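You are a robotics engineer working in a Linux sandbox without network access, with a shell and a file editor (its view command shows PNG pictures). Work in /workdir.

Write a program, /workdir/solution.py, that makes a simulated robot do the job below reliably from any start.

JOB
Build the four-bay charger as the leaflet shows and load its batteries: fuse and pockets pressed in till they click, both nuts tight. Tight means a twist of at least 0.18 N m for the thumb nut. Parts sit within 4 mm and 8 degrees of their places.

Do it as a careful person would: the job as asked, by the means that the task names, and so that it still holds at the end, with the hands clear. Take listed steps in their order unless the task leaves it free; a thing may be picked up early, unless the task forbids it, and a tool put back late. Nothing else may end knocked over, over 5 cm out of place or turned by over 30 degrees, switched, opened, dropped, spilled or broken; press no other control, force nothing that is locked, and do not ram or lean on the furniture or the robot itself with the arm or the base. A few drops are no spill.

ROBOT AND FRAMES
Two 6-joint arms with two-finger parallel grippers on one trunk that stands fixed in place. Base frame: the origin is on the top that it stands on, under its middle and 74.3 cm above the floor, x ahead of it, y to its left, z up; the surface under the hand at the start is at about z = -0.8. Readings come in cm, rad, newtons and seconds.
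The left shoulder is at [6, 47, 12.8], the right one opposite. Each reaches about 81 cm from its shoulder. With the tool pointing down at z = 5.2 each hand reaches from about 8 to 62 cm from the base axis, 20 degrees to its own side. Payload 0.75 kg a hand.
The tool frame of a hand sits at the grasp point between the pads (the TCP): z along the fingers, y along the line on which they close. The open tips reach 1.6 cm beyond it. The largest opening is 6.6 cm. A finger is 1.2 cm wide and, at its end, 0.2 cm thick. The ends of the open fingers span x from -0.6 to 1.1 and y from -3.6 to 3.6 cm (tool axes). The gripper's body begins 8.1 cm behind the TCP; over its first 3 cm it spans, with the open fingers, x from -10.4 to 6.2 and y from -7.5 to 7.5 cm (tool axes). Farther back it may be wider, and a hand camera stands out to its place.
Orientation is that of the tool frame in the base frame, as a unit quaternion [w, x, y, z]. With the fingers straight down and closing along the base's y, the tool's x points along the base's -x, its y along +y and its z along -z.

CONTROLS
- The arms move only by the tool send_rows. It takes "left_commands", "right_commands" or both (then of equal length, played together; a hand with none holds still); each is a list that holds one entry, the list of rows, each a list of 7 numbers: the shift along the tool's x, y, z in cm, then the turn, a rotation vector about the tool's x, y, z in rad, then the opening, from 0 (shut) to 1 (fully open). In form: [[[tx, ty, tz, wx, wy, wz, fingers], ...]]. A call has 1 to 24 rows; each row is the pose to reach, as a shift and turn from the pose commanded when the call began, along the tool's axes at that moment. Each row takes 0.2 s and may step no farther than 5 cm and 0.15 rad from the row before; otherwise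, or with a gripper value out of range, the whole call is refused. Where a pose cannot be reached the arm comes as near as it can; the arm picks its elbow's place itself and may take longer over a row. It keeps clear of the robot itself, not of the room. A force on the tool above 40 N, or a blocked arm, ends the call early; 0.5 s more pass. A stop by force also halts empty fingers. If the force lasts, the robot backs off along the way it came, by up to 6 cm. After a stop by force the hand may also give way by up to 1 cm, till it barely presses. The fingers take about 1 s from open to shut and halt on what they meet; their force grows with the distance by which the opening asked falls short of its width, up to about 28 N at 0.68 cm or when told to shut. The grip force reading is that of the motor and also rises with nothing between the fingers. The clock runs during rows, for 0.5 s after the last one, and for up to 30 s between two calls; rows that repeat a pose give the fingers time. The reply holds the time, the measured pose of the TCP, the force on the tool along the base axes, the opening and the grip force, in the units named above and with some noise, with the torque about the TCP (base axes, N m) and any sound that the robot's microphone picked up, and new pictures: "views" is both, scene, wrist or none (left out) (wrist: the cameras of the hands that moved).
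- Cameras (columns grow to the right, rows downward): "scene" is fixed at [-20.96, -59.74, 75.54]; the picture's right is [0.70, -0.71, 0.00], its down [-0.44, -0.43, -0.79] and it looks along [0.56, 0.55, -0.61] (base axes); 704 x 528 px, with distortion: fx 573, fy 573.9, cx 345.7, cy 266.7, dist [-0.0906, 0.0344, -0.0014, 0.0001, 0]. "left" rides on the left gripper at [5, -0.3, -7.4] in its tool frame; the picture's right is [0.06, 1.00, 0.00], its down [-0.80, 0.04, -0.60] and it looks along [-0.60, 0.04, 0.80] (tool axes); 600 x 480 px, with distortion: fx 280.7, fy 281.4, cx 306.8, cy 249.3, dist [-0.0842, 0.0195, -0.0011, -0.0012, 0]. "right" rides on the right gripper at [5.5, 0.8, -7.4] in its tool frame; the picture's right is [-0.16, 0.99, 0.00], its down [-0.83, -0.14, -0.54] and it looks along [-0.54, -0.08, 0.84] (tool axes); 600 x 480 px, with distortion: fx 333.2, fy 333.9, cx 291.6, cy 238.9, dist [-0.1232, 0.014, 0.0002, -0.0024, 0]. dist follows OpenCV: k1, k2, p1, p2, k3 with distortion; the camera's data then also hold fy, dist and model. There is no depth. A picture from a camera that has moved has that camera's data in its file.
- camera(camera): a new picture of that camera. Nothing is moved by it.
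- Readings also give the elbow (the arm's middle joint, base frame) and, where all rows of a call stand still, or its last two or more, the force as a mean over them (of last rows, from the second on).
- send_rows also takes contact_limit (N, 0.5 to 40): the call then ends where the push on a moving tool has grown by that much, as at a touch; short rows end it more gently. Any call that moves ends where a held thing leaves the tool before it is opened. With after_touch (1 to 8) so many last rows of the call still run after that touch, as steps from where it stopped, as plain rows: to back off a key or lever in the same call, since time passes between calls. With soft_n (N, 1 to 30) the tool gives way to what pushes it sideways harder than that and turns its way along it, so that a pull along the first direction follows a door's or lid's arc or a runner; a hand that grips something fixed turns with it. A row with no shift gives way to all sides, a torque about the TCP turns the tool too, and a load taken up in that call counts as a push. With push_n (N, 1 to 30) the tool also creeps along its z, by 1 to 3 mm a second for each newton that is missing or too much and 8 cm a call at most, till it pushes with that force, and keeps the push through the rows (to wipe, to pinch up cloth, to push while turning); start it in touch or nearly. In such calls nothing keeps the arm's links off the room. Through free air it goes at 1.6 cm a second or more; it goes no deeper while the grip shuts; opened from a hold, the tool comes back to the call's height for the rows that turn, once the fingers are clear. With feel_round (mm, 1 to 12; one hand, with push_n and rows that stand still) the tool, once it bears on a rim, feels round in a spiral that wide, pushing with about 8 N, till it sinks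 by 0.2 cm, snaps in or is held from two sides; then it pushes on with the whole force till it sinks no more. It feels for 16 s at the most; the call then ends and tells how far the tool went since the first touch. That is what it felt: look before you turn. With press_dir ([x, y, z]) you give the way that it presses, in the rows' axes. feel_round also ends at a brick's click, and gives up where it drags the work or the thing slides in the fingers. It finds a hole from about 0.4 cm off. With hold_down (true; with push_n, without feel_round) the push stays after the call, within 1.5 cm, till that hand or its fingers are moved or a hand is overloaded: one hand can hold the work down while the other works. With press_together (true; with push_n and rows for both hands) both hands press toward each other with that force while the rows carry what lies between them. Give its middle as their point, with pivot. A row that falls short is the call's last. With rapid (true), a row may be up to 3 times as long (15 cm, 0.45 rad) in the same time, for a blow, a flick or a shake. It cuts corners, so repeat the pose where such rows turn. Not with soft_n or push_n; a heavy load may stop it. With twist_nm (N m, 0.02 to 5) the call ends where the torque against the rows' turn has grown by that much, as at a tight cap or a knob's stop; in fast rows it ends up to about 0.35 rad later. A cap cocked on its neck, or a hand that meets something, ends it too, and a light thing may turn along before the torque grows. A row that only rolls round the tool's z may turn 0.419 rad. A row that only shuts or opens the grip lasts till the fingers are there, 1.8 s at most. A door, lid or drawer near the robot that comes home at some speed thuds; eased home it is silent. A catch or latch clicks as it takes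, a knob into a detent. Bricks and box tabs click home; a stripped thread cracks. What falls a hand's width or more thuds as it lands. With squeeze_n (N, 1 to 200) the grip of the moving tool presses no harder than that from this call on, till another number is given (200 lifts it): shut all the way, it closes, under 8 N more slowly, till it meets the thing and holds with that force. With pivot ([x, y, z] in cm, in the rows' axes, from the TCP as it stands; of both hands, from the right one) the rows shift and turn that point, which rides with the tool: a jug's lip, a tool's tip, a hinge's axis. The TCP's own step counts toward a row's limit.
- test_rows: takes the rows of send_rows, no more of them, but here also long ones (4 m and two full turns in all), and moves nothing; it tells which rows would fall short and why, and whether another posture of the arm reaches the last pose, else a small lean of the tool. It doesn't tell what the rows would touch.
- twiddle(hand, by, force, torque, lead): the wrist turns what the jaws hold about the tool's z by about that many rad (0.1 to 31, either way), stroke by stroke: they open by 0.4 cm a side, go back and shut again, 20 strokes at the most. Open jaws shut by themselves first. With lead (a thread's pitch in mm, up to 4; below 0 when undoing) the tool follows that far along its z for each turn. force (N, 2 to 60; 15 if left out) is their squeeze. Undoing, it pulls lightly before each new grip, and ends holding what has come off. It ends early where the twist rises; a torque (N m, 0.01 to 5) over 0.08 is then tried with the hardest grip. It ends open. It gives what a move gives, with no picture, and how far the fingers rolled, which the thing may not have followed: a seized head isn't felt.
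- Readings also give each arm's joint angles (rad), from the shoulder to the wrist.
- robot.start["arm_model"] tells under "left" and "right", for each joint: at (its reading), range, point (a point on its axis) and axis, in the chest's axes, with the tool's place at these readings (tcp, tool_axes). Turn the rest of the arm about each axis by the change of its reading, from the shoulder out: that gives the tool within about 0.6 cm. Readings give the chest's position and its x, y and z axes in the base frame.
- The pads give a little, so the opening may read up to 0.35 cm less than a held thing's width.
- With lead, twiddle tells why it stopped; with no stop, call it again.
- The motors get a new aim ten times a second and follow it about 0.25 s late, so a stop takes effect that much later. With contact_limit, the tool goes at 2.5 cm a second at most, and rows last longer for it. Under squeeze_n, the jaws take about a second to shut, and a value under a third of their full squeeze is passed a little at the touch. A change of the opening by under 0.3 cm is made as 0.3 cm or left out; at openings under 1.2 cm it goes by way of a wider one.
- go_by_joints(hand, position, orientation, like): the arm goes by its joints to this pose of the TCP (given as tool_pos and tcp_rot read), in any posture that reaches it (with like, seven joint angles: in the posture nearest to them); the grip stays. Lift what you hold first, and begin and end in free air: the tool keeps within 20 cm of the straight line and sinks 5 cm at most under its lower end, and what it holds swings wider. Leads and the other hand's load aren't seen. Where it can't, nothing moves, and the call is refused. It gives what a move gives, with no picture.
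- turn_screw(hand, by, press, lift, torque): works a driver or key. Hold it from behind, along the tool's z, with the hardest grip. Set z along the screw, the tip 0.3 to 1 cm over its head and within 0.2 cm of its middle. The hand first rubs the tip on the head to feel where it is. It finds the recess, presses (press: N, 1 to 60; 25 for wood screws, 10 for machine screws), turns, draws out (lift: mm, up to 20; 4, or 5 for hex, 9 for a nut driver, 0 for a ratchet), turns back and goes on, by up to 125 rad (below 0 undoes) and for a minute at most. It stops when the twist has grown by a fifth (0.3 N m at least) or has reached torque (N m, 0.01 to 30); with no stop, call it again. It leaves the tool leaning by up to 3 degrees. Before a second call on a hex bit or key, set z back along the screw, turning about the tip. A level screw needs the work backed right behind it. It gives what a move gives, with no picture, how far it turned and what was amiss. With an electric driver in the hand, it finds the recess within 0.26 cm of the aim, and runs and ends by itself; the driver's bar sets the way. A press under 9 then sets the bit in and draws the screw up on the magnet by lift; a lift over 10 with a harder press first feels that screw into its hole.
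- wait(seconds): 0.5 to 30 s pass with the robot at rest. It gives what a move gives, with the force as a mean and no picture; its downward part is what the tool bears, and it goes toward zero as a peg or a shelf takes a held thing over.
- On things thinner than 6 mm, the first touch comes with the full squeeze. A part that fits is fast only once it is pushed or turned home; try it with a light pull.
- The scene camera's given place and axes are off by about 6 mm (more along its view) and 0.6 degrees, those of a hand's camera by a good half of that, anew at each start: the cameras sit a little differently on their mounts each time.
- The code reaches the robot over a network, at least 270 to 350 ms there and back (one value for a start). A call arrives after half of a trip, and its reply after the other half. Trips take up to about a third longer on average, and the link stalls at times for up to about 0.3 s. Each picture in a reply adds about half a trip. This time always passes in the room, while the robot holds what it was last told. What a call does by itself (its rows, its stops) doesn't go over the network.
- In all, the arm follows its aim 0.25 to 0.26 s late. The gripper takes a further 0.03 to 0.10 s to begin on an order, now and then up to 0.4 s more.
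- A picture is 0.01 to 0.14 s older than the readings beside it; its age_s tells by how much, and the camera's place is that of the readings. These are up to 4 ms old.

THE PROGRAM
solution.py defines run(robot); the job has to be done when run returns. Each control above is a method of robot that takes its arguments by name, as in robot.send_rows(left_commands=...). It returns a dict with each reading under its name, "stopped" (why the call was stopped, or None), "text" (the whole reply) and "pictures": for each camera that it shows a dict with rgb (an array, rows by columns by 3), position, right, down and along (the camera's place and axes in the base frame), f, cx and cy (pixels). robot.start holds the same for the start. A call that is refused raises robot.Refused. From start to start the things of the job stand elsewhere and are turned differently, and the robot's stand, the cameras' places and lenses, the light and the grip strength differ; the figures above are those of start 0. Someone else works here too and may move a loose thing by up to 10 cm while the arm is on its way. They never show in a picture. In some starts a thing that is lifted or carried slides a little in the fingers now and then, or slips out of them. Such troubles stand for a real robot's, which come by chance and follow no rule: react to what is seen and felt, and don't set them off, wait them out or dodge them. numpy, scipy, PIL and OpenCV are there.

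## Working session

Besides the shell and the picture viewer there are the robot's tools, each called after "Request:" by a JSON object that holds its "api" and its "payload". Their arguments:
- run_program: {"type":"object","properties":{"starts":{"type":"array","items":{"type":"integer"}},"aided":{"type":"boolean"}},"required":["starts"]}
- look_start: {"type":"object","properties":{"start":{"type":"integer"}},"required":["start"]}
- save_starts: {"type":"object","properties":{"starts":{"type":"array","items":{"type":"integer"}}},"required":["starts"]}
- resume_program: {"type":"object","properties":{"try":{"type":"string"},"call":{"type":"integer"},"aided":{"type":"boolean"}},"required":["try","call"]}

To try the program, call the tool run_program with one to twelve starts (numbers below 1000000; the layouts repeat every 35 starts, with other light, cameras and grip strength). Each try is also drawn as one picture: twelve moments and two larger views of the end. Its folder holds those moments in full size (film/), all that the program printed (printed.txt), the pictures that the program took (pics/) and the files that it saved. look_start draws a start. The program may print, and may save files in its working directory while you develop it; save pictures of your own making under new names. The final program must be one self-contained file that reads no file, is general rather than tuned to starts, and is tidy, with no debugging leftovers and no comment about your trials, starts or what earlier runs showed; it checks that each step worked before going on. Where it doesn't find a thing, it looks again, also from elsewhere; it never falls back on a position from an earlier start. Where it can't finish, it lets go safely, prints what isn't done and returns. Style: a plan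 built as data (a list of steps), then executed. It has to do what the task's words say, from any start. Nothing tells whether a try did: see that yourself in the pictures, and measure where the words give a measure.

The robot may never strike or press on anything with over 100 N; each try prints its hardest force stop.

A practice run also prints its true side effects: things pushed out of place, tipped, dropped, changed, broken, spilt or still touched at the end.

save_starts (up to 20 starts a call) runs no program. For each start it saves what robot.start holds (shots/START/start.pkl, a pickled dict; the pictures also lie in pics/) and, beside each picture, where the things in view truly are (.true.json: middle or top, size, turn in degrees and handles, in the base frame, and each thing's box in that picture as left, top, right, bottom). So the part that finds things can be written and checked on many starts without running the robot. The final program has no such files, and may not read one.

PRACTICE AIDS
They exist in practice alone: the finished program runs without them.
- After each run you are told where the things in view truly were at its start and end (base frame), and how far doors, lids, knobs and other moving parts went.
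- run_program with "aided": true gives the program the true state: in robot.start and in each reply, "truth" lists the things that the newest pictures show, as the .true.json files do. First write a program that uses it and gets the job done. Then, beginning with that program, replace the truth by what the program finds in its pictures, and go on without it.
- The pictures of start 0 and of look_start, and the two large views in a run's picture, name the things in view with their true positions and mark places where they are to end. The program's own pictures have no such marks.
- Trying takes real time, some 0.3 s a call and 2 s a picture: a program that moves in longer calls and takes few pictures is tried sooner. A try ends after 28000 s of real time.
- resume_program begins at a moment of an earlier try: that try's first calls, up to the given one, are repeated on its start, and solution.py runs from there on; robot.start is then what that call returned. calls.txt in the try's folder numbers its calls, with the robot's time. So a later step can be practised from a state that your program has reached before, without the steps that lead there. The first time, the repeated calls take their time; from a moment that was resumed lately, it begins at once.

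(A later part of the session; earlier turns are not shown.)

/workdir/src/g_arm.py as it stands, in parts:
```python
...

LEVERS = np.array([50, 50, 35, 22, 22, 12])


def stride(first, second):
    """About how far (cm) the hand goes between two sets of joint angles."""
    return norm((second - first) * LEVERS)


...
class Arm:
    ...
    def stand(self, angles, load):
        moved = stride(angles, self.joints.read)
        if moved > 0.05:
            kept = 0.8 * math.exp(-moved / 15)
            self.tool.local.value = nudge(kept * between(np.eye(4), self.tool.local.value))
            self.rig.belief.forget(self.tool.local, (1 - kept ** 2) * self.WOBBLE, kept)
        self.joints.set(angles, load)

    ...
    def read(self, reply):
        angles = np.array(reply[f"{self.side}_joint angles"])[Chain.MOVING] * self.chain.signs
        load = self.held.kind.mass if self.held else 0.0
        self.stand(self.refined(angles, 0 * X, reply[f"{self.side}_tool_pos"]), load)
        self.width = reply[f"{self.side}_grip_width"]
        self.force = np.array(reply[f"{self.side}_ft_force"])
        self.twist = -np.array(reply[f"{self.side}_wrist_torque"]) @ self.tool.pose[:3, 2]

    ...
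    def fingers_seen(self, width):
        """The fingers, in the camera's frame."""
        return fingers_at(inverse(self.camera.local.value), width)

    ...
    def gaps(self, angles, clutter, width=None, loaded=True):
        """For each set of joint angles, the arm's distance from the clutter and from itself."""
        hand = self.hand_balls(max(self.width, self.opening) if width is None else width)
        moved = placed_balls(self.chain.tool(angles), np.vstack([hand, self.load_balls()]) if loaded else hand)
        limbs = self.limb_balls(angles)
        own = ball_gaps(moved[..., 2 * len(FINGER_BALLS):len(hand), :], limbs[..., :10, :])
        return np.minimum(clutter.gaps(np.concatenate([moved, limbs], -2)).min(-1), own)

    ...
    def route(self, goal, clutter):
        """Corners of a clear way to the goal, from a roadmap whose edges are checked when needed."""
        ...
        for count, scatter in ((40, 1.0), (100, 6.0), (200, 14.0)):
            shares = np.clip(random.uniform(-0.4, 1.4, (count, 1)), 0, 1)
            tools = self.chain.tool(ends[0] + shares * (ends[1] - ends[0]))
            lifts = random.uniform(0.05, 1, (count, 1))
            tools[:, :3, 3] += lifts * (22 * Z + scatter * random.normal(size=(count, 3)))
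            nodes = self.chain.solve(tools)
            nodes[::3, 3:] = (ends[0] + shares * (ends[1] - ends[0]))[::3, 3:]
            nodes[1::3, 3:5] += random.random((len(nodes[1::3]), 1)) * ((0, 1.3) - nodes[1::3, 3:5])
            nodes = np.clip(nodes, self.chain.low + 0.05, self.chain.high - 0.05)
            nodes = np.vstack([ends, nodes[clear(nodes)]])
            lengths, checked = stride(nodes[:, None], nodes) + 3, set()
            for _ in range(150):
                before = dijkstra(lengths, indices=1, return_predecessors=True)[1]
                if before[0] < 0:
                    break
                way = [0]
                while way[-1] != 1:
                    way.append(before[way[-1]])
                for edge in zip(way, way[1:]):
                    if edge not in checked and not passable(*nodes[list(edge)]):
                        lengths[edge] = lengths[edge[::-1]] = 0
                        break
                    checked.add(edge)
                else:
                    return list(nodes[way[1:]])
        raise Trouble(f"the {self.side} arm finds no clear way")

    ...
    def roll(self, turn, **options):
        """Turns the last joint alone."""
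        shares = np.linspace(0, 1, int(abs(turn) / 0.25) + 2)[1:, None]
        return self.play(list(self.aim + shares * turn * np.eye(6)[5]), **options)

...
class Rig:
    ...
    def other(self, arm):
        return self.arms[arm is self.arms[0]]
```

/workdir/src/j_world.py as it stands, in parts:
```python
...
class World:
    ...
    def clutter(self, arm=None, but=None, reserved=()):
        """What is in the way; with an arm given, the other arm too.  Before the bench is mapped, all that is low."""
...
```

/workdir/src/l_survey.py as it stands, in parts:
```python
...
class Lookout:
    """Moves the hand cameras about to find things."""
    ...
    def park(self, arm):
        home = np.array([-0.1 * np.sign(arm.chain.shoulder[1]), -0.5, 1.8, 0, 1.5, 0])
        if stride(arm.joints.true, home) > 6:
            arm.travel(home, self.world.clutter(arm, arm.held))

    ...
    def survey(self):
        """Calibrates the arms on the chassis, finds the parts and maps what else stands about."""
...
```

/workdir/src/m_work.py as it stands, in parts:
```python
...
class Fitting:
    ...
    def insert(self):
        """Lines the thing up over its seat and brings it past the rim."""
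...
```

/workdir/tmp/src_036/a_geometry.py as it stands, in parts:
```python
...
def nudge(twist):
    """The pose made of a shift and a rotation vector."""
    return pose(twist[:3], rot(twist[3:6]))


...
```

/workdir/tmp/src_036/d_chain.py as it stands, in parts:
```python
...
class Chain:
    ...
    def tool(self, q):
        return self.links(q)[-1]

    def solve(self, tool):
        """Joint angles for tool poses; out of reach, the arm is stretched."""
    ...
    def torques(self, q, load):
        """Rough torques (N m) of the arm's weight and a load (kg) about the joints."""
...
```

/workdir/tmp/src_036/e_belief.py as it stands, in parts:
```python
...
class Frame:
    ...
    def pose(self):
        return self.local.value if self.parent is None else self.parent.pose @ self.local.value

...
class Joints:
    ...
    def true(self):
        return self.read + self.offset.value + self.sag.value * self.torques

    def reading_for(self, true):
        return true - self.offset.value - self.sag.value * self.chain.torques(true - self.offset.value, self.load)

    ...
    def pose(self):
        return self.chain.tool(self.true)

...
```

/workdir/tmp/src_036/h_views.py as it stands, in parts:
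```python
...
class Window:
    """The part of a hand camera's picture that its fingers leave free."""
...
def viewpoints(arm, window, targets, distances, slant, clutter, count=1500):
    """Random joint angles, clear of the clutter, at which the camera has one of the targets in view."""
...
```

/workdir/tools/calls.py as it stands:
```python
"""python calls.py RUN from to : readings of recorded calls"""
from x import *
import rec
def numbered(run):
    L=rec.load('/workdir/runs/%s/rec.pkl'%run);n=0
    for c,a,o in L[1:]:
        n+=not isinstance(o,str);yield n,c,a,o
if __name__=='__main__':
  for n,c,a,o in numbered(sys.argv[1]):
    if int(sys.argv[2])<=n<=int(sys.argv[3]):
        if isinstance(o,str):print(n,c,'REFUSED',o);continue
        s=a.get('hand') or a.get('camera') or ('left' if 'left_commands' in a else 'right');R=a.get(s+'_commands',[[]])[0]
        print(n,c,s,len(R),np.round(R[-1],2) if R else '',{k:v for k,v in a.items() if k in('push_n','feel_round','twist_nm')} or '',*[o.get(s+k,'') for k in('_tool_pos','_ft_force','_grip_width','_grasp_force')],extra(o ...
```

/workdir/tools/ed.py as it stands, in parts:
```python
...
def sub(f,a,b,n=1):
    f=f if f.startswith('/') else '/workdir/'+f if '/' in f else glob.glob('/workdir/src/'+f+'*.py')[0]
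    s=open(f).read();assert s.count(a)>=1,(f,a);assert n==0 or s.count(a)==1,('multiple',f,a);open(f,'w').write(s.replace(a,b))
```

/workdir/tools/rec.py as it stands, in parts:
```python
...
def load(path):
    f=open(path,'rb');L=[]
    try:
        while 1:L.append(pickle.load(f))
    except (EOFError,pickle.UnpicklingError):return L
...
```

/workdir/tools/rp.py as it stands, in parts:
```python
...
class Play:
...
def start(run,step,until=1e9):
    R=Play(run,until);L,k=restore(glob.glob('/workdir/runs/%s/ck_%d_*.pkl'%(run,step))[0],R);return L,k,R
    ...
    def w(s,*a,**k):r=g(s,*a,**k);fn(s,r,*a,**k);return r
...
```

View /workdir/tmp/a.png

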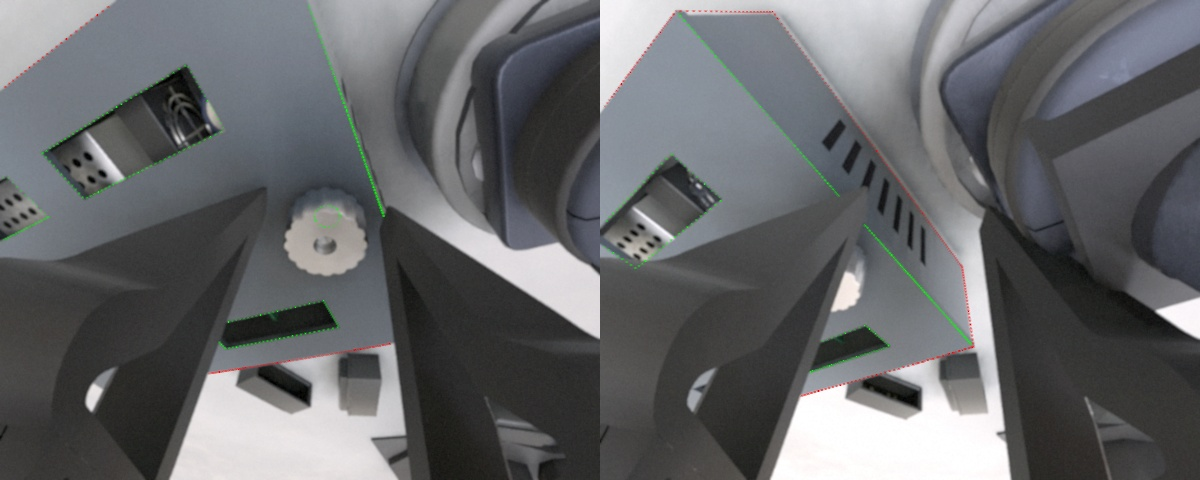

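```bash
cd /workdir/tools; export OMP_NUM_THREADS=1; cp -r ../src ../tmp/src_037; sed -n 1,149p ../src/e_belief.py | sed -n '/^class Joints/,/^class Frame/p'; cat > t_fric.py <<'F'
from rp import *
D={}
for d in sorted(glob.glob('/workdir/runs/03[5-9]_start*/ck_5_*')+glob.glob('/workdir/runs/0[4-9]*/ck_5_*')):
    run=d.split('/')[-2];R=Play(run);rig=Rig(R);aim={a.side:None for a in rig.arms}
    for n,m,k,o in R.L:
        if isinstance(o,str) or m in('camera','test_rows') or n==0:continue
        for a in rig.arms:
            s=a.side;before=a.joints.read;a.read(o);q=a.joints.read
            if m=='go_by_joints' and k['hand']==s:aim[s]=pose(k['position'],Rotation.from_quat(np.roll(k['orientation'],-1)).as_matrix())
            if m=='send_rows' and s+'_commands' in k:
                if o['stopped'] or 'push_n' in k or 'short' in o['text']:aim[s]=None
                if aim[s] is None:continue
                rows=np.array(k[s+'_commands'][0]);Q=a.chain.solve(np.array([aim[s]]+[aim[s]@nudge(r[:6]) for r in rows]));aim[s]=aim[s]@nudge(rows[-1,:6])
                if o[s+'_grasp_force']<3:D.setdefault((run,s),[]).append(np.r_[n,Q[-1]-Q[0],q-Q[-1],a.chain.torques(q,0)])
pickle.dump(D,open('/workdir/tmp/fric.pkl','wb'))
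for key,d in D.items():
    d=np.array(d);out=''
    for j in(0,1,2):
        mv,e,t=d[:,1+j],d[:,7+j],d[:,13+j];u=np.abs(mv)>.05;fr=Arm.LEAD[j]+Arm.DRAG[j]*np.abs(t)
        A=np.stack([-np.sign(mv)*fr,Arm.GIVE[j]*t+1e-3*(j==0)],1)[u];c=np.linalg.lstsq(A,e[u],rcond=None)[0]
        out+=' | fr %.2f give %.2f sd %.1f (%.1f)'%(*c,1e3*1.48*np.median(np.abs(e[u]-A@c)),1e3*1.48*np.median(np.abs(e[u]-A@[1,j>0])))
    print(key[0][:3],key[0][9:],key[1][0],len(d),out)
F
python t_fric.py
```

```text
class Joints:
    """The frame at the end of an arm's joints, whose readings are off and whose links sag."""

    OFFSETS = np.diag((np.array([1.5, 1.0, 1.5, 3.5, 1.5, 3.0]) * DEG) ** 2)
    SAGS = np.diag((np.array([0.0, 0.04, 0.3, 0.5, 0.7, 0.0]) * DEG) ** 2)

    def __init__(self, belief, chain):
        self.chain, self.read, self.load = chain, np.zeros(6), 0.0
        self.offset = belief.add(np.zeros(6), self.OFFSETS)
        self.sag = belief.add(np.array([0.0, 0.01, 0.2, 0.3, 0.2, 0.0]) * DEG, self.SAGS)
        self.torques = np.zeros(6)

    def set(self, read, load):
        self.read, self.load, self.torques = read, load, self.chain.torques(read, load)

    def true_for(self, read, load):
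        return read + self.offset.value + self.sag.value * self.chain.torques(read, load)

    @property
    def true(self):
        return self.read + self.offset.value + self.sag.value * self.torques

    def reading_for(self, true):
        return true - self.offset.value - self.sag.value * self.chain.torques(true - self.offset.value, self.load)

    @property
    def pose(self):
        return self.chain.tool(self.true)

    def locate(self):
        jacobian, columns = np.zeros((6, Belief.ROOM)), self.chain.jacobian(self.true)
        jacobian[:, self.offset.index], jacobian[:, self.sag.index] = columns, columns * self.torques
        return self.pose, jacobian


035 1 r 177  | fr 0.58 give 0.02 sd 2.6 (2.8) | fr 1.02 give 0.98 sd 3.0 (3.1) | fr 1.04 give 1.14 sd 4.7 (4.1)
035 1 l 181  | fr 1.20 give -0.10 sd 3.4 (3.5) | fr 0.97 give 0.91 sd 4.3 (3.5) | fr 1.05 give 1.18 sd 3.6 (3.9)
035 2 r 310  | fr 1.01 give 3.08 sd 4.2 (5.7) | fr 1.04 give 1.16 sd 6.2 (6.4) | fr 1.14 give 0.79 sd 7.7 (8.0)
035 2 l 328  | fr 1.16 give 0.39 sd 2.2 (2.2) | fr 1.08 give 1.00 sd 2.3 (2.6) | fr 1.25 give 1.07 sd 3.2 (3.7)
035 3 r 181  | fr 0.66 give -4.15 sd 5.0 (6.0) | fr 0.94 give 0.58 sd 5.6 (7.8) | fr 1.32 give 1.60 sd 8.8 (7.3)
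035 3 l 210  | fr 0.79 give 0.19 sd 3.6 (3.8) | fr 1.05 give 1.05 sd 3.4 (3.4) | fr 1.07 give 0.90 sd 5.2 (4.9)
035 4 r 51  | fr 1.42 give -0.46 sd 2.3 (2.4) | fr 1.14 give 1.04 sd 2.6 (3.4) | fr 1.18 give 0.90 sd 3.4 (4.0)
035 4 l 47  | fr 1.30 give -0.17 sd 2.2 (2.5) | fr 0.97 give 1.02 sd 3.3 (3.3) | fr 1.11 give 0.89 sd 3.5 (3.8)
036 5 r 154  | fr 1.41 give 0.38 sd 2.4 (1.8) | fr 1.12 give 1.17 sd 2.2 (3.9) | fr 0.91 give 0.71 sd 4.8 (4.6)
036 5 l 186  | fr 0.96 give 0.01 sd 2.3 (2.2) | fr 1.11 give 1.07 sd 3.1 (3.1) | fr 1.19 give 1.06 sd 4.2 (4.3)
036 6 l 496  | fr 1.27 give 0.34 sd 2.0 (2.2) | fr 1.12 give 1.07 sd 2.4 (2.7) | fr 0.89 give 0.88 sd 2.8 (3.2)
036 6 r 78  | fr 0.26 give -0.46 sd 4.0 (3.8) | fr 1.58 give 1.59 sd 6.1 (8.7) | fr 1.07 give -0.71 sd 20.2 (11.0)
036 7 l 249  | fr 0.98 give 0.58 sd 2.4 (2.5) | fr 1.01 give 0.97 sd 3.0 (3.0) | fr 1.23 give 1.06 sd 4.5 (4.9)
036 7 r 143  | fr -0.49 give -3.14 sd 5.8 (3.8) | fr 1.03 give 0.90 sd 4.7 (4.6) | fr 1.29 give 1.30 sd 4.6 (5.7)
036 8 r 229  | fr 0.91 give -0.70 sd 2.8 (2.5) | fr 1.07 give 0.93 sd 3.7 (3.9) | fr 1.37 give 1.11 sd 4.4 (4.4)
036 8 l 161  | fr 0.85 give -0.01 sd 2.5 (2.6) | fr 1.04 give 0.97 sd 3.7 (3.7) | fr 1.21 give 1.14 sd 5.6 (5.9)
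037 12 r 165  | fr 0.58 give -1.29 sd 3.1 (2.9) | fr 1.14 give 0.97 sd 3.7 (3.9) | fr 1.02 give 0.94 sd 3.8 (3.6)
037 12 l 195  | fr 1.17 give -0.39 sd 2.5 (2.4) | fr 1.00 give 1.04 sd 3.1 (3.1) | fr 1.04 give 0.94 sd 4.1 (4.5)
037 14 r 214  | fr 1.21 give 0.38 sd 3.2 (3.0) | fr 1.13 give 1.05 sd 2.5 (3.2) | fr 1.16 give 0.92 sd 3.9 (4.2)
037 14 l 192  | fr 0.94 give 0.31 sd 3.7 (3.4) | fr 0.96 give 0.90 sd 4.1 (3.5) | fr 1.10 give 0.89 sd 4.2 (4.3)
037 6 l 271  | fr 1.17 give 0.13 sd 1.8 (1.7) | fr 1.10 give 1.07 sd 2.7 (2.5) | fr 0.86 give 0.98 sd 2.8 (3.1)
037 6 r 84  | fr -1.37 give -5.22 sd 7.2 (3.5) | fr 1.35 give 0.75 sd 7.7 (6.5) | fr 2.09 give 0.96 sd 9.7 (6.9)
037 9 r 314  | fr 1.00 give 0.13 sd 2.4 (2.4) | fr 1.01 give 0.96 sd 2.8 (3.0) | fr 1.20 give 0.98 sd 3.7 (3.6)
037 9 l 119  | fr 0.81 give 0.23 sd 2.5 (2.6) | fr 1.04 give 0.99 sd 3.2 (3.0) | fr 0.95 give 0.73 sd 4.9 (3.8)
```

```bash
cd /workdir/tools; export OMP_NUM_THREADS=1; python - <<'F'
from rp import *
D=pickle.load(open('/workdir/tmp/fric.pkl','rb'))
d=np.array(D['037_start14','left'])
for r in d[(d[:,0]>674)&(d[:,0]<697)]:print(int(r[0]),'move',(1e3*r[1:6]).round().astype(int),'err',(1e3*(r[7:13]-Arm.GIVE*r[13:19]))[:5].round().astype(int),(1e3*(Arm.LEAD+Arm.DRAG*abs(r[13:19])))[:3].round())
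# all data: shoulder error / friction against size of the move
d=np.vstack([np.array(v) for v in D.values()])
for j in(1,2):
  mv,e,t=d[:,1+j],d[:,7+j]-Arm.GIVE[j]*d[:,13+j],d[:,13+j];fr=Arm.LEAD[j]+Arm.DRAG[j]*np.abs(t)
  for sg in(1,-1):
    print(j,sg,[(lo,np.percentile((-sg*e/fr)[u],[20,50,80]).round(1).tolist()) for lo,hi in((.015,.03),(.03,.05),(.05,.1),(.1,.3),(.3,9)) for u in [(sg*mv>lo)&(sg*mv<hi)]])
F
```

```text
675 move [0 0 0 0 0] err [  5 -23   1  -2   4] [ 2. 14.  7.]
676 move [0 0 0 0 0] err [  4 -22   2  -3  -3] [ 2. 14.  7.]
678 move [  0 -37  14   5  -1] err [ 4  4 -9 -5 -2] [ 2. 14.  7.]
679 move [ 0 38  0  0  0] err [  4 -28  -3  -2  -4] [ 2. 14.  7.]
682 move [0 0 0 0 0] err [  2 -23  -4  -3  -3] [ 2. 14.  7.]
683 move [0 0 0 0 0] err [  3 -20  -4  -2  -3] [ 2. 14.  7.]
685 move [  5 -40 -12  -5  -2] err [ 2  3  5 -2  0] [ 2. 14.  7.]
686 move [ 0 39  0  0  0] err [  2 -27   5  -2  -5] [ 2. 14.  7.]
689 move [0 0 0 0 0] err [  1 -24   3  -2  -1] [ 2. 14.  7.]
690 move [0 0 0 0 0] err [  2 -23   4  -2  -4] [ 2. 14.  7.]
692 move [ -4 -38  13   5   3] err [ 5  1 -8 -5 -5] [ 2. 14.  7.]
693 move [ 0 40  0  0  0] err [  4 -32   3  -2  -8] [ 2. 14.  7.]
696 move [0 0 0 0 0] err [ -1 -20  -4  -1  -7] [ 2. 14.  7.]
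1 1 [(0.015, [0.8, 1.0, 1.2]), (0.03, [0.8, 1.0, 1.2]), (0.05, [0.7, 1.0, 1.2]), (0.1, [0.8, 1.0, 1.2]), (0.3, [0.8, 1.0, 1.3])]
1 -1 [(0.015, [0.8, 1.0, 1.2]), (0.03, [0.7, 1.0, 1.3]), (0.05, [0.8, 1.0, 1.3]), (0.1, [0.8, 1.1, 1.4]), (0.3, [0.9, 1.3, 1.8])]
2 1 [(0.015, [0.4, 0.9, 1.3]), (0.03, [0.6, 1.0, 1.5]), (0.05, [0.5, 1.0, 1.4]), (0.1, [0.7, 1.1, 1.5]), (0.3, [0.8, 1.3, 1.7])]
2 -1 [(0.015, [0.3, 0.8, 1.3]), (0.03, [0.4, 0.8, 1.2]), (0.05, [0.4, 1.0, 1.5]), (0.1, [0.6, 1.0, 1.6]), (0.3, [0.5, 1.2, 1.8])]
```

```bash
cd /workdir/tools; export OMP_NUM_THREADS=1; cat ../src/h_views.py; cat > ../tmp/q.py <<'F'
import sys;sys.path.insert(0,'/workdir/tools')
from rp import *
R=Play('037_start6',64);L=Lookout(World(Rig(R)))
g=Arm.route
def r(s,goal,c):
    try:o=g(s,goal,c)
    except Trouble:
        print(R.n,s.side,'FAIL',s.joints.true.round(2),s.tool.pose[:3,3].round(),'->',goal.round(2),s.chain.tool(goal)[:3,3].round(),s.gaps(np.array([s.joints.true,goal]),c),s.gaps(np.linspace(s.joints.true,goal,12),c).round(1));raise
    return o
Arm.route=r
try:L.survey()
except End:pass
F
python ../tmp/q.py; grep -h "left out" ../runs/03[5-7]*/printed.txt
```

```text
# --------------------------------------------------------------------------
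# Choosing where to look from
# --------------------------------------------------------------------------

def frames_along(directions, rolls):
    """Rotation matrices whose z axes are the given directions."""
    across = unit(np.cross(Y + 1e-6, directions))
    return np.stack([across, np.cross(directions, across), directions], -1) @ spins(2, rolls)


class Window:
    """The part of a hand camera's picture that its fingers leave free."""

    CELL = 6

    def __init__(self, arm, blockers):
        self.lens = arm.lens
        columns, rows = np.meshgrid(*(np.arange(self.CELL / 2, side, self.CELL) for side in self.lens.extent))
        self.rays = self.lens.rays(np.stack([columns, rows], -1))
        free = cast(blockers, self.rays.reshape(-1, 3))[3].reshape(rows.shape) < 0
        self.room = ndimage.distance_transform_edt(np.pad(free, 1))[1:-1, 1:-1].astype(np.float32) * self.CELL

    def margins(self, points):
        """How many pixels inside the free part the points (in the camera's frame) appear."""
        pixels = self.lens.project(points)
        cells = np.clip(pixels // self.CELL, 0, np.array(self.room.shape[::-1]) - 1).astype(int)
        shown = self.lens.holds(pixels) & (points[..., 2] > 0.5 * norm(points))
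        return self.room[cells[..., 1], cells[..., 0]] * shown


def viewpoints(arm, window, targets, distances, slant, clutter, count=1500):
    """Random joint angles, clear of the clutter, at which the camera has one of the targets in view."""
    random = arm.rig.random
    rays = random.choice(window.rays[window.room > 0.5 * window.room.max()], count)
    tilt, bearing = slant * np.sqrt(random.random(count)), random.uniform(0, 2 * math.pi, count)
    away = np.stack([np.sin(tilt) * np.cos(bearing), np.sin(tilt) * np.sin(bearing), np.cos(tilt)], 1)
    cameras = np.tile(np.eye(4), (count, 1, 1))
    cameras[:, :3, :3] = (frames_along(-away, random.uniform(0, 2 * math.pi, count))
                          @ np.swapaxes(frames_along(rays, np.zeros(count)), 1, 2))
    cameras[:, :3, 3] = random.choice(targets, count) + away * random.uniform(*distances, (count, 1))
    angles = arm.chain.solve(cameras @ inverse(arm.camera.local.value))
    angles = angles[(arm.chain.room(angles) > 0.15) & (np.abs(angles[:, 3]) < 1.5)]
    return angles[arm.gaps(angles, clutter) > 2.5]


def in_cameras(arm, angles, points):
    """The camera's places at the joint angles, and the points in its frames there."""
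    cameras = arm.chain.tool(angles) @ arm.camera.local.value
    return cameras[:, :3, 3], (points - cameras[:, None, :3, 3]) @ cameras[:, :3, :3]


def shortest_round(start, stops):
    """The stops in an order that keeps the way short."""
    way = [start, *stops]
    for _ in range(3):
        for first, last in itertools.combinations(range(1, len(way)), 2):
            other = way[:first] + way[first:last + 1][::-1] + way[last + 1:]
            way = min(way, other, key=lambda order: stride(np.array(order[:-1]), np.array(order[1:])).sum())
    return way[1:]


def covering_views(arm, window, points, distances, clutter, count):
    """Joint angles from which the points are seen from near by and from several sides."""
    angles = viewpoints(arm, window, points, distances, 40 * DEG, clutter, 2500)
    eyes, seen = in_cameras(arm, angles, points)
    sides = unit(eyes[:, None] - points)
    worth = (window.margins(seen) > 20) * np.minimum(distances[0] * 1.2 / norm(seen), 1) ** 2 * sides[..., 2] ** 2
    novelty, covered, chosen = np.ones_like(worth), np.zeros(len(points)), []
    for _ in range(min(count, len(angles))):
        best = np.argmax((worth * novelty) @ 0.4 ** covered)
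        covered += worth[best] * novelty[best]
        novelty = np.where(worth[best] > 0.3, np.minimum(novelty, norm(sides - sides[best]) / 0.5), novelty)
        chosen.append(angles[best])
    return shortest_round(arm.joints.true, chosen)



def side_views(arm, window, points, across, clutter, screens, count):
    """Joint angles from which the points are seen past the screens at a low angle, best along `across`."""
    middle = points.mean(0)
    angles = viewpoints(arm, window, [middle], norm(points - middle).max() + np.array([10, 22]), 70 * DEG, clutter)
    eyes, seen = in_cameras(arm, angles, points)
    lines = points + np.linspace(0.03, 0.9, 18)[:, None, None, None] * (eyes[:, None] - points)
    shown = (screens.gaps(dots(lines)) > 0).all(0) & (window.margins(seen) > 15)
    sides, chosen = unit(eyes - middle), []
    worth = shown.mean(1) * (0.5 * norm(sides[:, :2]) + np.abs(sides @ across)) / norm(eyes - middle)
    for _ in range(min(count, np.count_nonzero(worth))):
        chosen.append(angles[worth.argmax()])
        worth = worth * np.minimum(norm(sides - sides[worth.argmax()]), 1)
    return shortest_round(arm.joints.true, chosen)

11 One view is left out: the left arm finds no clear way.
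71 One view is left out: the right arm finds no clear way.
```

```bash
cd /workdir/tools; export OMP_NUM_THREADS=1; sed -i "s/'037_start6',64/'037_start6',73/" ../tmp/q.py; python ../tmp/q.py; cat ../src/d_chain.py | sed -n '/def solve/,$p'
```

```text
71 right FAIL [ 2.37 -0.25  2.04 -0.78  1.61 -1.75] [ -1. -20.  23.] -> [ 1.56  0.44  1.3  -0.47  0.92  0.03] [14. 10. 16.] [3. 3.] [ 3.   3.   2.6  0.  -2.9 -2.3 -6.8 -5.9 -4.5 -1.8  0.8  3. ]
One view is left out: the right arm finds no clear way.
71 right FAIL [ 2.37 -0.25  2.04 -0.78  1.61 -1.75] [ -1. -20.  23.] -> [ 1.53  0.52  1.09 -0.15  0.77  1.34] [11. 17. 20.] [3. 3.] [ 3.   3.   2.1 -1.1 -2.5 -7.9 -7.4 -5.2 -3.8 -2.4  1.6  3. ]
One view is left out: the right arm finds no clear way.
71 right FAIL [ 2.37 -0.25  2.04 -0.78  1.61 -1.75] [ -1. -20.  23.] -> [1.15 0.74 0.71 0.63 1.54 2.13] [19. 10. 19.] [3. 3.] [ 3.   3.   1.8 -0.6 -6.3 -3.1 -4.2 -3.   0.6  3.   3.   3. ]
One view is left out: the right arm finds no clear way.
71 right FAIL [ 2.37 -0.25  2.04 -0.78  1.61 -1.75] [ -1. -20.  23.] -> [ 1.24  0.76  0.74  0.19  1.07 -2.49] [24. 16. 16.] [3.   2.81] [ 3.   3.   1.9 -2.  -5.3 -5.4 -4.6 -4.1 -1.8  2.9  3.   2.8]
One view is left out: the right arm finds no clear way.
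71 right FAIL [ 2.37 -0.25  2.04 -0.78  1.61 -1.75] [ -1. -20.  23.] -> [ 1.57  0.77  0.85 -0.77  0.87 -2.31] [17. 20. 17.] [3.   2.57] [ 3.   3.   1.2 -2.8 -5.3 -6.3 -6.2 -5.6 -5.8 -2.3 -0.9  2.6]
One view is left out: the right arm finds no clear way.
    def solve(self, tool):
        """Joint angles for tool poses; out of reach, the arm is stretched."""
        wrist = tool[..., :3, 3] - self.hand * tool[..., :3, 2] - self.shoulder
        bend = np.arccos(np.clip((norm(wrist) ** 2 - self.upper ** 2 - self.fore ** 2)
                                 / (2 * self.upper * self.fore), -1, 1))
        waist = np.arctan2(wrist[..., 1], wrist[..., 0])
        lean = (np.arctan2(norm(wrist[..., :2]), wrist[..., 2])
                - np.arctan2(self.fore * np.sin(bend), self.upper + self.fore * np.cos(bend)))
        rest = np.swapaxes(spins(2, waist) @ spins(1, lean + bend), -1, -2) @ tool[..., :3, :3]
        return np.stack([waist, lean - self.crook, bend + self.crook,
                         np.arctan2(rest[..., 1, 2], rest[..., 0, 2]), np.arccos(np.clip(rest[..., 2, 2], -1, 1)),
                         np.arctan2(rest[..., 2, 1], -rest[..., 2, 0])], -1)

    def room(self, q):
        """How far the joints are from their limits."""
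        return np.minimum(q - self.low, self.high - q).min(-1)

    def axes(self, q):
        """A point on each joint's axis, the axes, and the tool's pose."""
        elbow, wrist, fore, rolled, tool = self.links(q)
        return (np.array([self.shoulder, self.shoulder, elbow, wrist, wrist, wrist]),
                np.array([Z, fore[:, 1], fore[:, 1], fore[:, 2], rolled[:, 1], tool[:3, 2]]), tool)

    def jacobian(self, q):
        """The tool's shift and turn, in its own axes, for a turn of each joint."""
        points, axes, tool = self.axes(q)
        return np.hstack([np.cross(axes, tool[:3, 3] - points) @ tool[:3, :3], axes @ tool[:3, :3]]).T

    def torques(self, q, load):
        """Rough torques (N m) of the arm's weight and a load (kg) about the joints."""
        points, axes, tool = self.axes(q)
        masses = np.array([0.0, 0.8, 0.3, 0.4, 0.7, load])
        middles = np.array([points[0], 0.3 * points[1] + 0.7 * points[2], 0.65 * points[2] + 0.35 * points[3],
                            0.15 * points[2] + 0.85 * points[3], carry(tool, -9.5 * Z), tool[:3, 3]])
        levers = (np.cross(Z, middles[None] - points[:, None]) * axes[:, None]).sum(2)
        return np.triu(levers) @ masses * 0.0981
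```

```bash
cd /workdir/tools; export OMP_NUM_THREADS=1; cat > t_route.py <<'F'
from rp import *
bad=0;t0=time.process_time();tot=0;N=0
for run,step in(('037_start6',0),('037_start12',9),('037_start9',3),('037_start14',16)):
    L,k,R=start(run,step);W=L.world;rng=np.random.default_rng(1)
    if step==0:W.terrain=None
    for a in L.rig.arms:
        o=L.rig.other(a);o.stand(np.array([-0.1*np.sign(o.chain.shoulder[1]),-.5,1.8,0,1.5,0]),0)
        c=W.clutter(a);L.rig.random=np.random.default_rng(2)
        P=np.array([(x,y,2.) for x in range(-4,30,2) for y in range(-30,30,3)])
        Q=viewpoints(a,Window(a,a.fingers_seen(6.6)),P,(14,30),60*DEG,c,3000)
        Q=Q[np.argsort(a.chain.tool(Q)[:,0,3])[:120]]
        for _ in range(25):
            i,j=rng.integers(len(Q),size=2);a.stand(a.joints.reading_for(Q[i]),0)
            try:w=a.route(Q[j],c);w=np.array([Q[i]]+w);tot+=stride(w[:-1],w[1:]).sum();N+=1
            except Trouble:bad+=1
print('bad',bad,'len %.1f'%(tot/N),'cpu %.0f'%(time.process_time()-t0))
F
python t_route.py; cat ed.py; python - <<'F'
from ed import *
sub('g_','''            nodes = np.clip(nodes, self.chain.low + 0.05''','''            nodes[::4, 1:3] += random.random((len(nodes[::4]), 1)) * (HOME[1:3] - nodes[::4, 1:3])
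            nodes = np.clip(nodes, self.chain.low + 0.05''')
sub('g_','''                        lengths[edge] = lengths[edge[::-1]] = 0
''','''                        lengths[edge] = lengths[edge[::-1]] = 0
                        lengths[[node for node in edge if node > 1]] *= 1.15
''')
sub('g_','''LEVERS = np.array([50, 50, 35, 22, 22, 12])
''','''LEVERS = np.array([50, 50, 35, 22, 22, 12])    # cm that the hand goes for a radian of each joint
HOME = np.array([0.0, -0.5, 1.8, 0.0, 1.5, 0.0])   # the arm drawn in
''')
sub('l_','''home = np.array([-0.1 * np.sign(arm.chain.shoulder[1]), -0.5, 1.8, 0, 1.5, 0])''','''home = HOME - 0.1 * np.sign(arm.chain.shoulder[1]) * np.eye(6)[0]''')
F
python t_route.py
```

```text
bad 4 len 54.0 cpu 7
import glob
def sub(f,a,b,n=1):
    f=f if f.startswith('/') else '/workdir/'+f if '/' in f else glob.glob('/workdir/src/'+f+'*.py')[0]
    s=open(f).read();assert s.count(a)>=1,(f,a);assert n==0 or s.count(a)==1,('multiple',f,a);open(f,'w').write(s.replace(a,b))
bad 0 len 56.5 cpu 3
```

```bash
cd /workdir/tools; export OMP_NUM_THREADS=1; python - <<'F'
from rp import *
D=pickle.load(open('/workdir/tmp/fric.pkl','rb'))
for key in (('037_start14','left'),('037_start6','right'),('035_start3','right')):
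  d=np.array(D[key]);ev=[]
  for r in d:
    fr=Arm.LEAD+Arm.DRAG*abs(r[13:19]);e=r[7:13]-Arm.GIVE*r[13:19]+np.sign(r[1:7])*fr
    if abs(r[2])>.035:ev.append((int(r[0]),'%d'%round(1e3*e[1])))
  for n,m,k,o in numbered(key[0]):
    if m=='go_by_joints' and k['hand']==key[1]:ev.append((n,'[G%d]'%n))
    if n%100==0:ev.append((n,'<%d>'%n))
  print(key,' '.join(e for n,e in sorted(ev)))
F
python calls.py 037_start14 606 634 | cut -c1-150
```

```text
('037_start14', 'left') [G3] 1 5 1 2 5 4 4 -4 8 -6 3 -1 1 2 1 -2 -3 3 5 -1 4 3 -6 0 5 <100> 2 -1 -4 4 0 <200> 3 -2 2 -1 -1 2 2 <300> -1 5 3 3 3 <400> -2 2 -3 1 0 -1 -5 <500> 0 -4 -1 -7 -5 -8 -8 <600> -15 -2 -9 -8 -14 -14 -5 -10 -13 -12 -11 -13 -10 -14 -10 -13 -12 -18 -14 -13 <700> -16 -10 -12 -11 -8 4 1 -15 10 [G781] <800> [G801] -2 3 2 -1 -3 [G866] 0 2 <900> -3 -2 -5 -3 0 0 1 [G982] 2 -2 -4 [G996] -2 <1000> 0 -1 0 -2 2 1 2 <1100> 4 3 0 -1
('037_start6', 'right') [G39] 4 2 3 1 -3 0 7 3 1 3 -1 0 -1 1 -1 2 5 1 -3 <100> 4 6 -6 0 -2 5 <200> -1 4 1 3 0 2 <300> 3 1 2 1 0 0 6 1 4 -8 <400> 3 -8 -8 -14 -9 -12 -11 -12 5 1 -6 -8 <500> 7 3 -21 <600> 5 -26 <700> 0 -26 -27 6 9 <800> -20 6 -31 12 <900> -19 8 -21 11 -25 5 -38 <1000> 7
('035_start3', 'right') [G1] 7 -1 3 -6 -1 -1 2 -3 5 1 0 1 -2 2 -1 -6 -4 -4 -7 -3 -2 0 -8 -5 <100> 0 2 4 1 -11 -7 0 -4 <200> 3 -15 1 1 1 0 -3 -2 -10 4 -2 <300> -2 -3 [G349] -3 -5 [G363] 1 6 -5 5 0 <400> -9 7 -3 <500> -7 -9 -13 -23 -12 -9 -9 -13 -10 -17 -5 -3 -6 -3 -21 -17 -4 -11 -6 -12 3 1 -3 <600> -8 -3 -7 -7 -3 -14 -15 -11 -1 -6 -10 -15 -10 5 <700> -8 -8 -10 -2 -14 -1 -13 -7 -2 -19 -16 -14 -16 -15 -10 -8 -18 -13 -9 -8 -3 -6 -3 -7 -6 -4 -10 -26 -14 -14 -15 -5 -8 -3 <800> 2 -1 -8 -7 -3 -5 -10 -12 -6 -7 -5 -6 -4 -1
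606 camera left 0       
607 send_rows left 2 [0.   0.   0.   0.   0.   0.   0.58]  [9.04, -0.19, 9.05] [-0.9, 4.3, -0.9] 3.91 0.0 
608 send_rows left 3 [ 0.    0.    0.   -0.    0.   -0.51  0.58]  [9.06, -0.18, 9.04] [-1.4, 3.8, -0.2] 3.91 0.1 
609 camera left 0       
610 send_rows left 2 [-0.    0.15  0.6   0.02 -0.    0.01  0.58]  [9.0, -0.27, 8.42] [0.5, -5.3, 1.7] 3.91 0.1 
611 send_rows left 2 [-0.04  0.    0.35 -0.   -0.01 -0.    0.58]  [9.03, -0.23, 8.3] [0.3, 3.0, 0.7] 3.91 0.2 
612 send_rows left 2 [0. 0. 0. 0. 0. 0. 0.]  [8.97, -0.23, 8.32] [-0.4, 0.8, 0.9] 2.37 33.2 
613 send_rows left 13 [ 0.  0.  0. -0. -0.  3.  0.] {'twist_nm': 0.12} [8.96, -0.25, 8.27] [0.7, 0.1, 0.0] 2.37 32.9 
614 send_rows left 2 [0.   0.   0.   0.   0.   0.   0.58]  [8.96, -0.25, 8.27] [-0.1, 3.1, 0.5] 3.86 0.1 
615 send_rows left 12 [ 0.    0.    0.    0.    0.   -3.    0.58]  [8.92, -0.24, 8.16] [-0.3, 2.2, 0.6] 3.86 0.1 
616 camera left 0       
617 send_rows left 1 [ 0.27 -0.13 -0.76  0.01  0.01 -0.    0.58]  [8.9, -0.16, 8.16] [0.1, 1.4, -1.1] 3.86 0.0 
618 send_rows left 2 [0. 0. 0. 0. 0. 0. 0.]  [8.95, -0.24, 8.29] [-0.5, 2.9, 0.7] 2.37 33.2 
619 send_rows left 13 [ 0.  0.  0. -0. -0.  3.  0.] {'twist_nm': 0.12} [8.93, -0.25, 8.26] [-0.9, 2.9, -0.2] 2.35 33.0 
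620 send_rows left 2 [0.   0.   0.   0.   0.   0.   0.58]  [8.94, -0.29, 8.3] [-1.0, 5.0, -1.4] 3.84 0.1 
621 send_rows left 13 [ 0.    0.    0.    0.    0.   -3.    0.58]  [8.95, -0.33, 8.37] [-0.2, -1.0, -0.7] 3.84 0.1 
622 camera left 0       
623 send_rows left 1 [-0.21  0.01 -0.93  0.01  0.02 -0.01  0.58]  [8.99, -0.37, 8.85] [0.9, -7.8, -0.3] 3.84 0.1 
624 send_rows left 4 [-0.23  0.03  1.85 -0.02 -0.03 -0.    0.58]  [8.96, -0.2, 8.38] [1.0, -2.6, 2.2] 3.84 0.1 
625 send_rows left 2 [0. 0. 0. 0. 0. 0. 0.]  [8.97, -0.25, 8.35] [0.3, -1.0, 3.8] 2.39 32.8 
626 send_rows left 13 [0. 0. 0. 0. 0. 3. 0.] {'twist_nm': 0.12} [8.94, -0.24, 8.29] [0.4, 1.1, 3.5] 2.39 32.8 
627 send_rows left 2 [0.   0.   0.   0.   0.   0.   0.58]  [9.0, -0.23, 8.08] [-1.1, 0.2, 1.8] 3.91 0.1 
628 send_rows left 12 [ 0.    0.    0.   -0.   -0.   -2.99  0.58]  [9.01, -0.17, 7.98] [-0.8, 5.1, 0.1] 3.91 0.0 
629 camera left 0       
630 send_rows left 1 [ 0.48  0.   -2.26  0.03  0.04  0.    0.58]  [9.11, -0.45, 8.71] [0.0, 0.2, -3.2] 3.91 0.0 
631 send_rows left 3 [-0.21  0.03  1.74 -0.02 -0.03 -0.    0.58]  [9.08, -0.51, 8.58] [0.2, 4.3, -0.3] 3.91 0.2 
632 send_rows left 2 [0. 0. 0. 0. 0. 0. 0.]  [8.81, -0.47, 8.52] [0.9, 2.3, 1.3] 2.35 33.3 
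633 send_rows left 13 [0. 0. 0. 0. 0. 3. 0.] {'twist_nm': 0.12} [9.03, -0.08, 8.46] [-0.6, 8.3, 2.7] 2.35 32.7 
634 send_rows left 2 [0.   0.   0.   0.   0.   0.   0.58]  [9.04, -0.24, 8.45] [1.1, 4.5, 0.3] 3.84 0.1 
```

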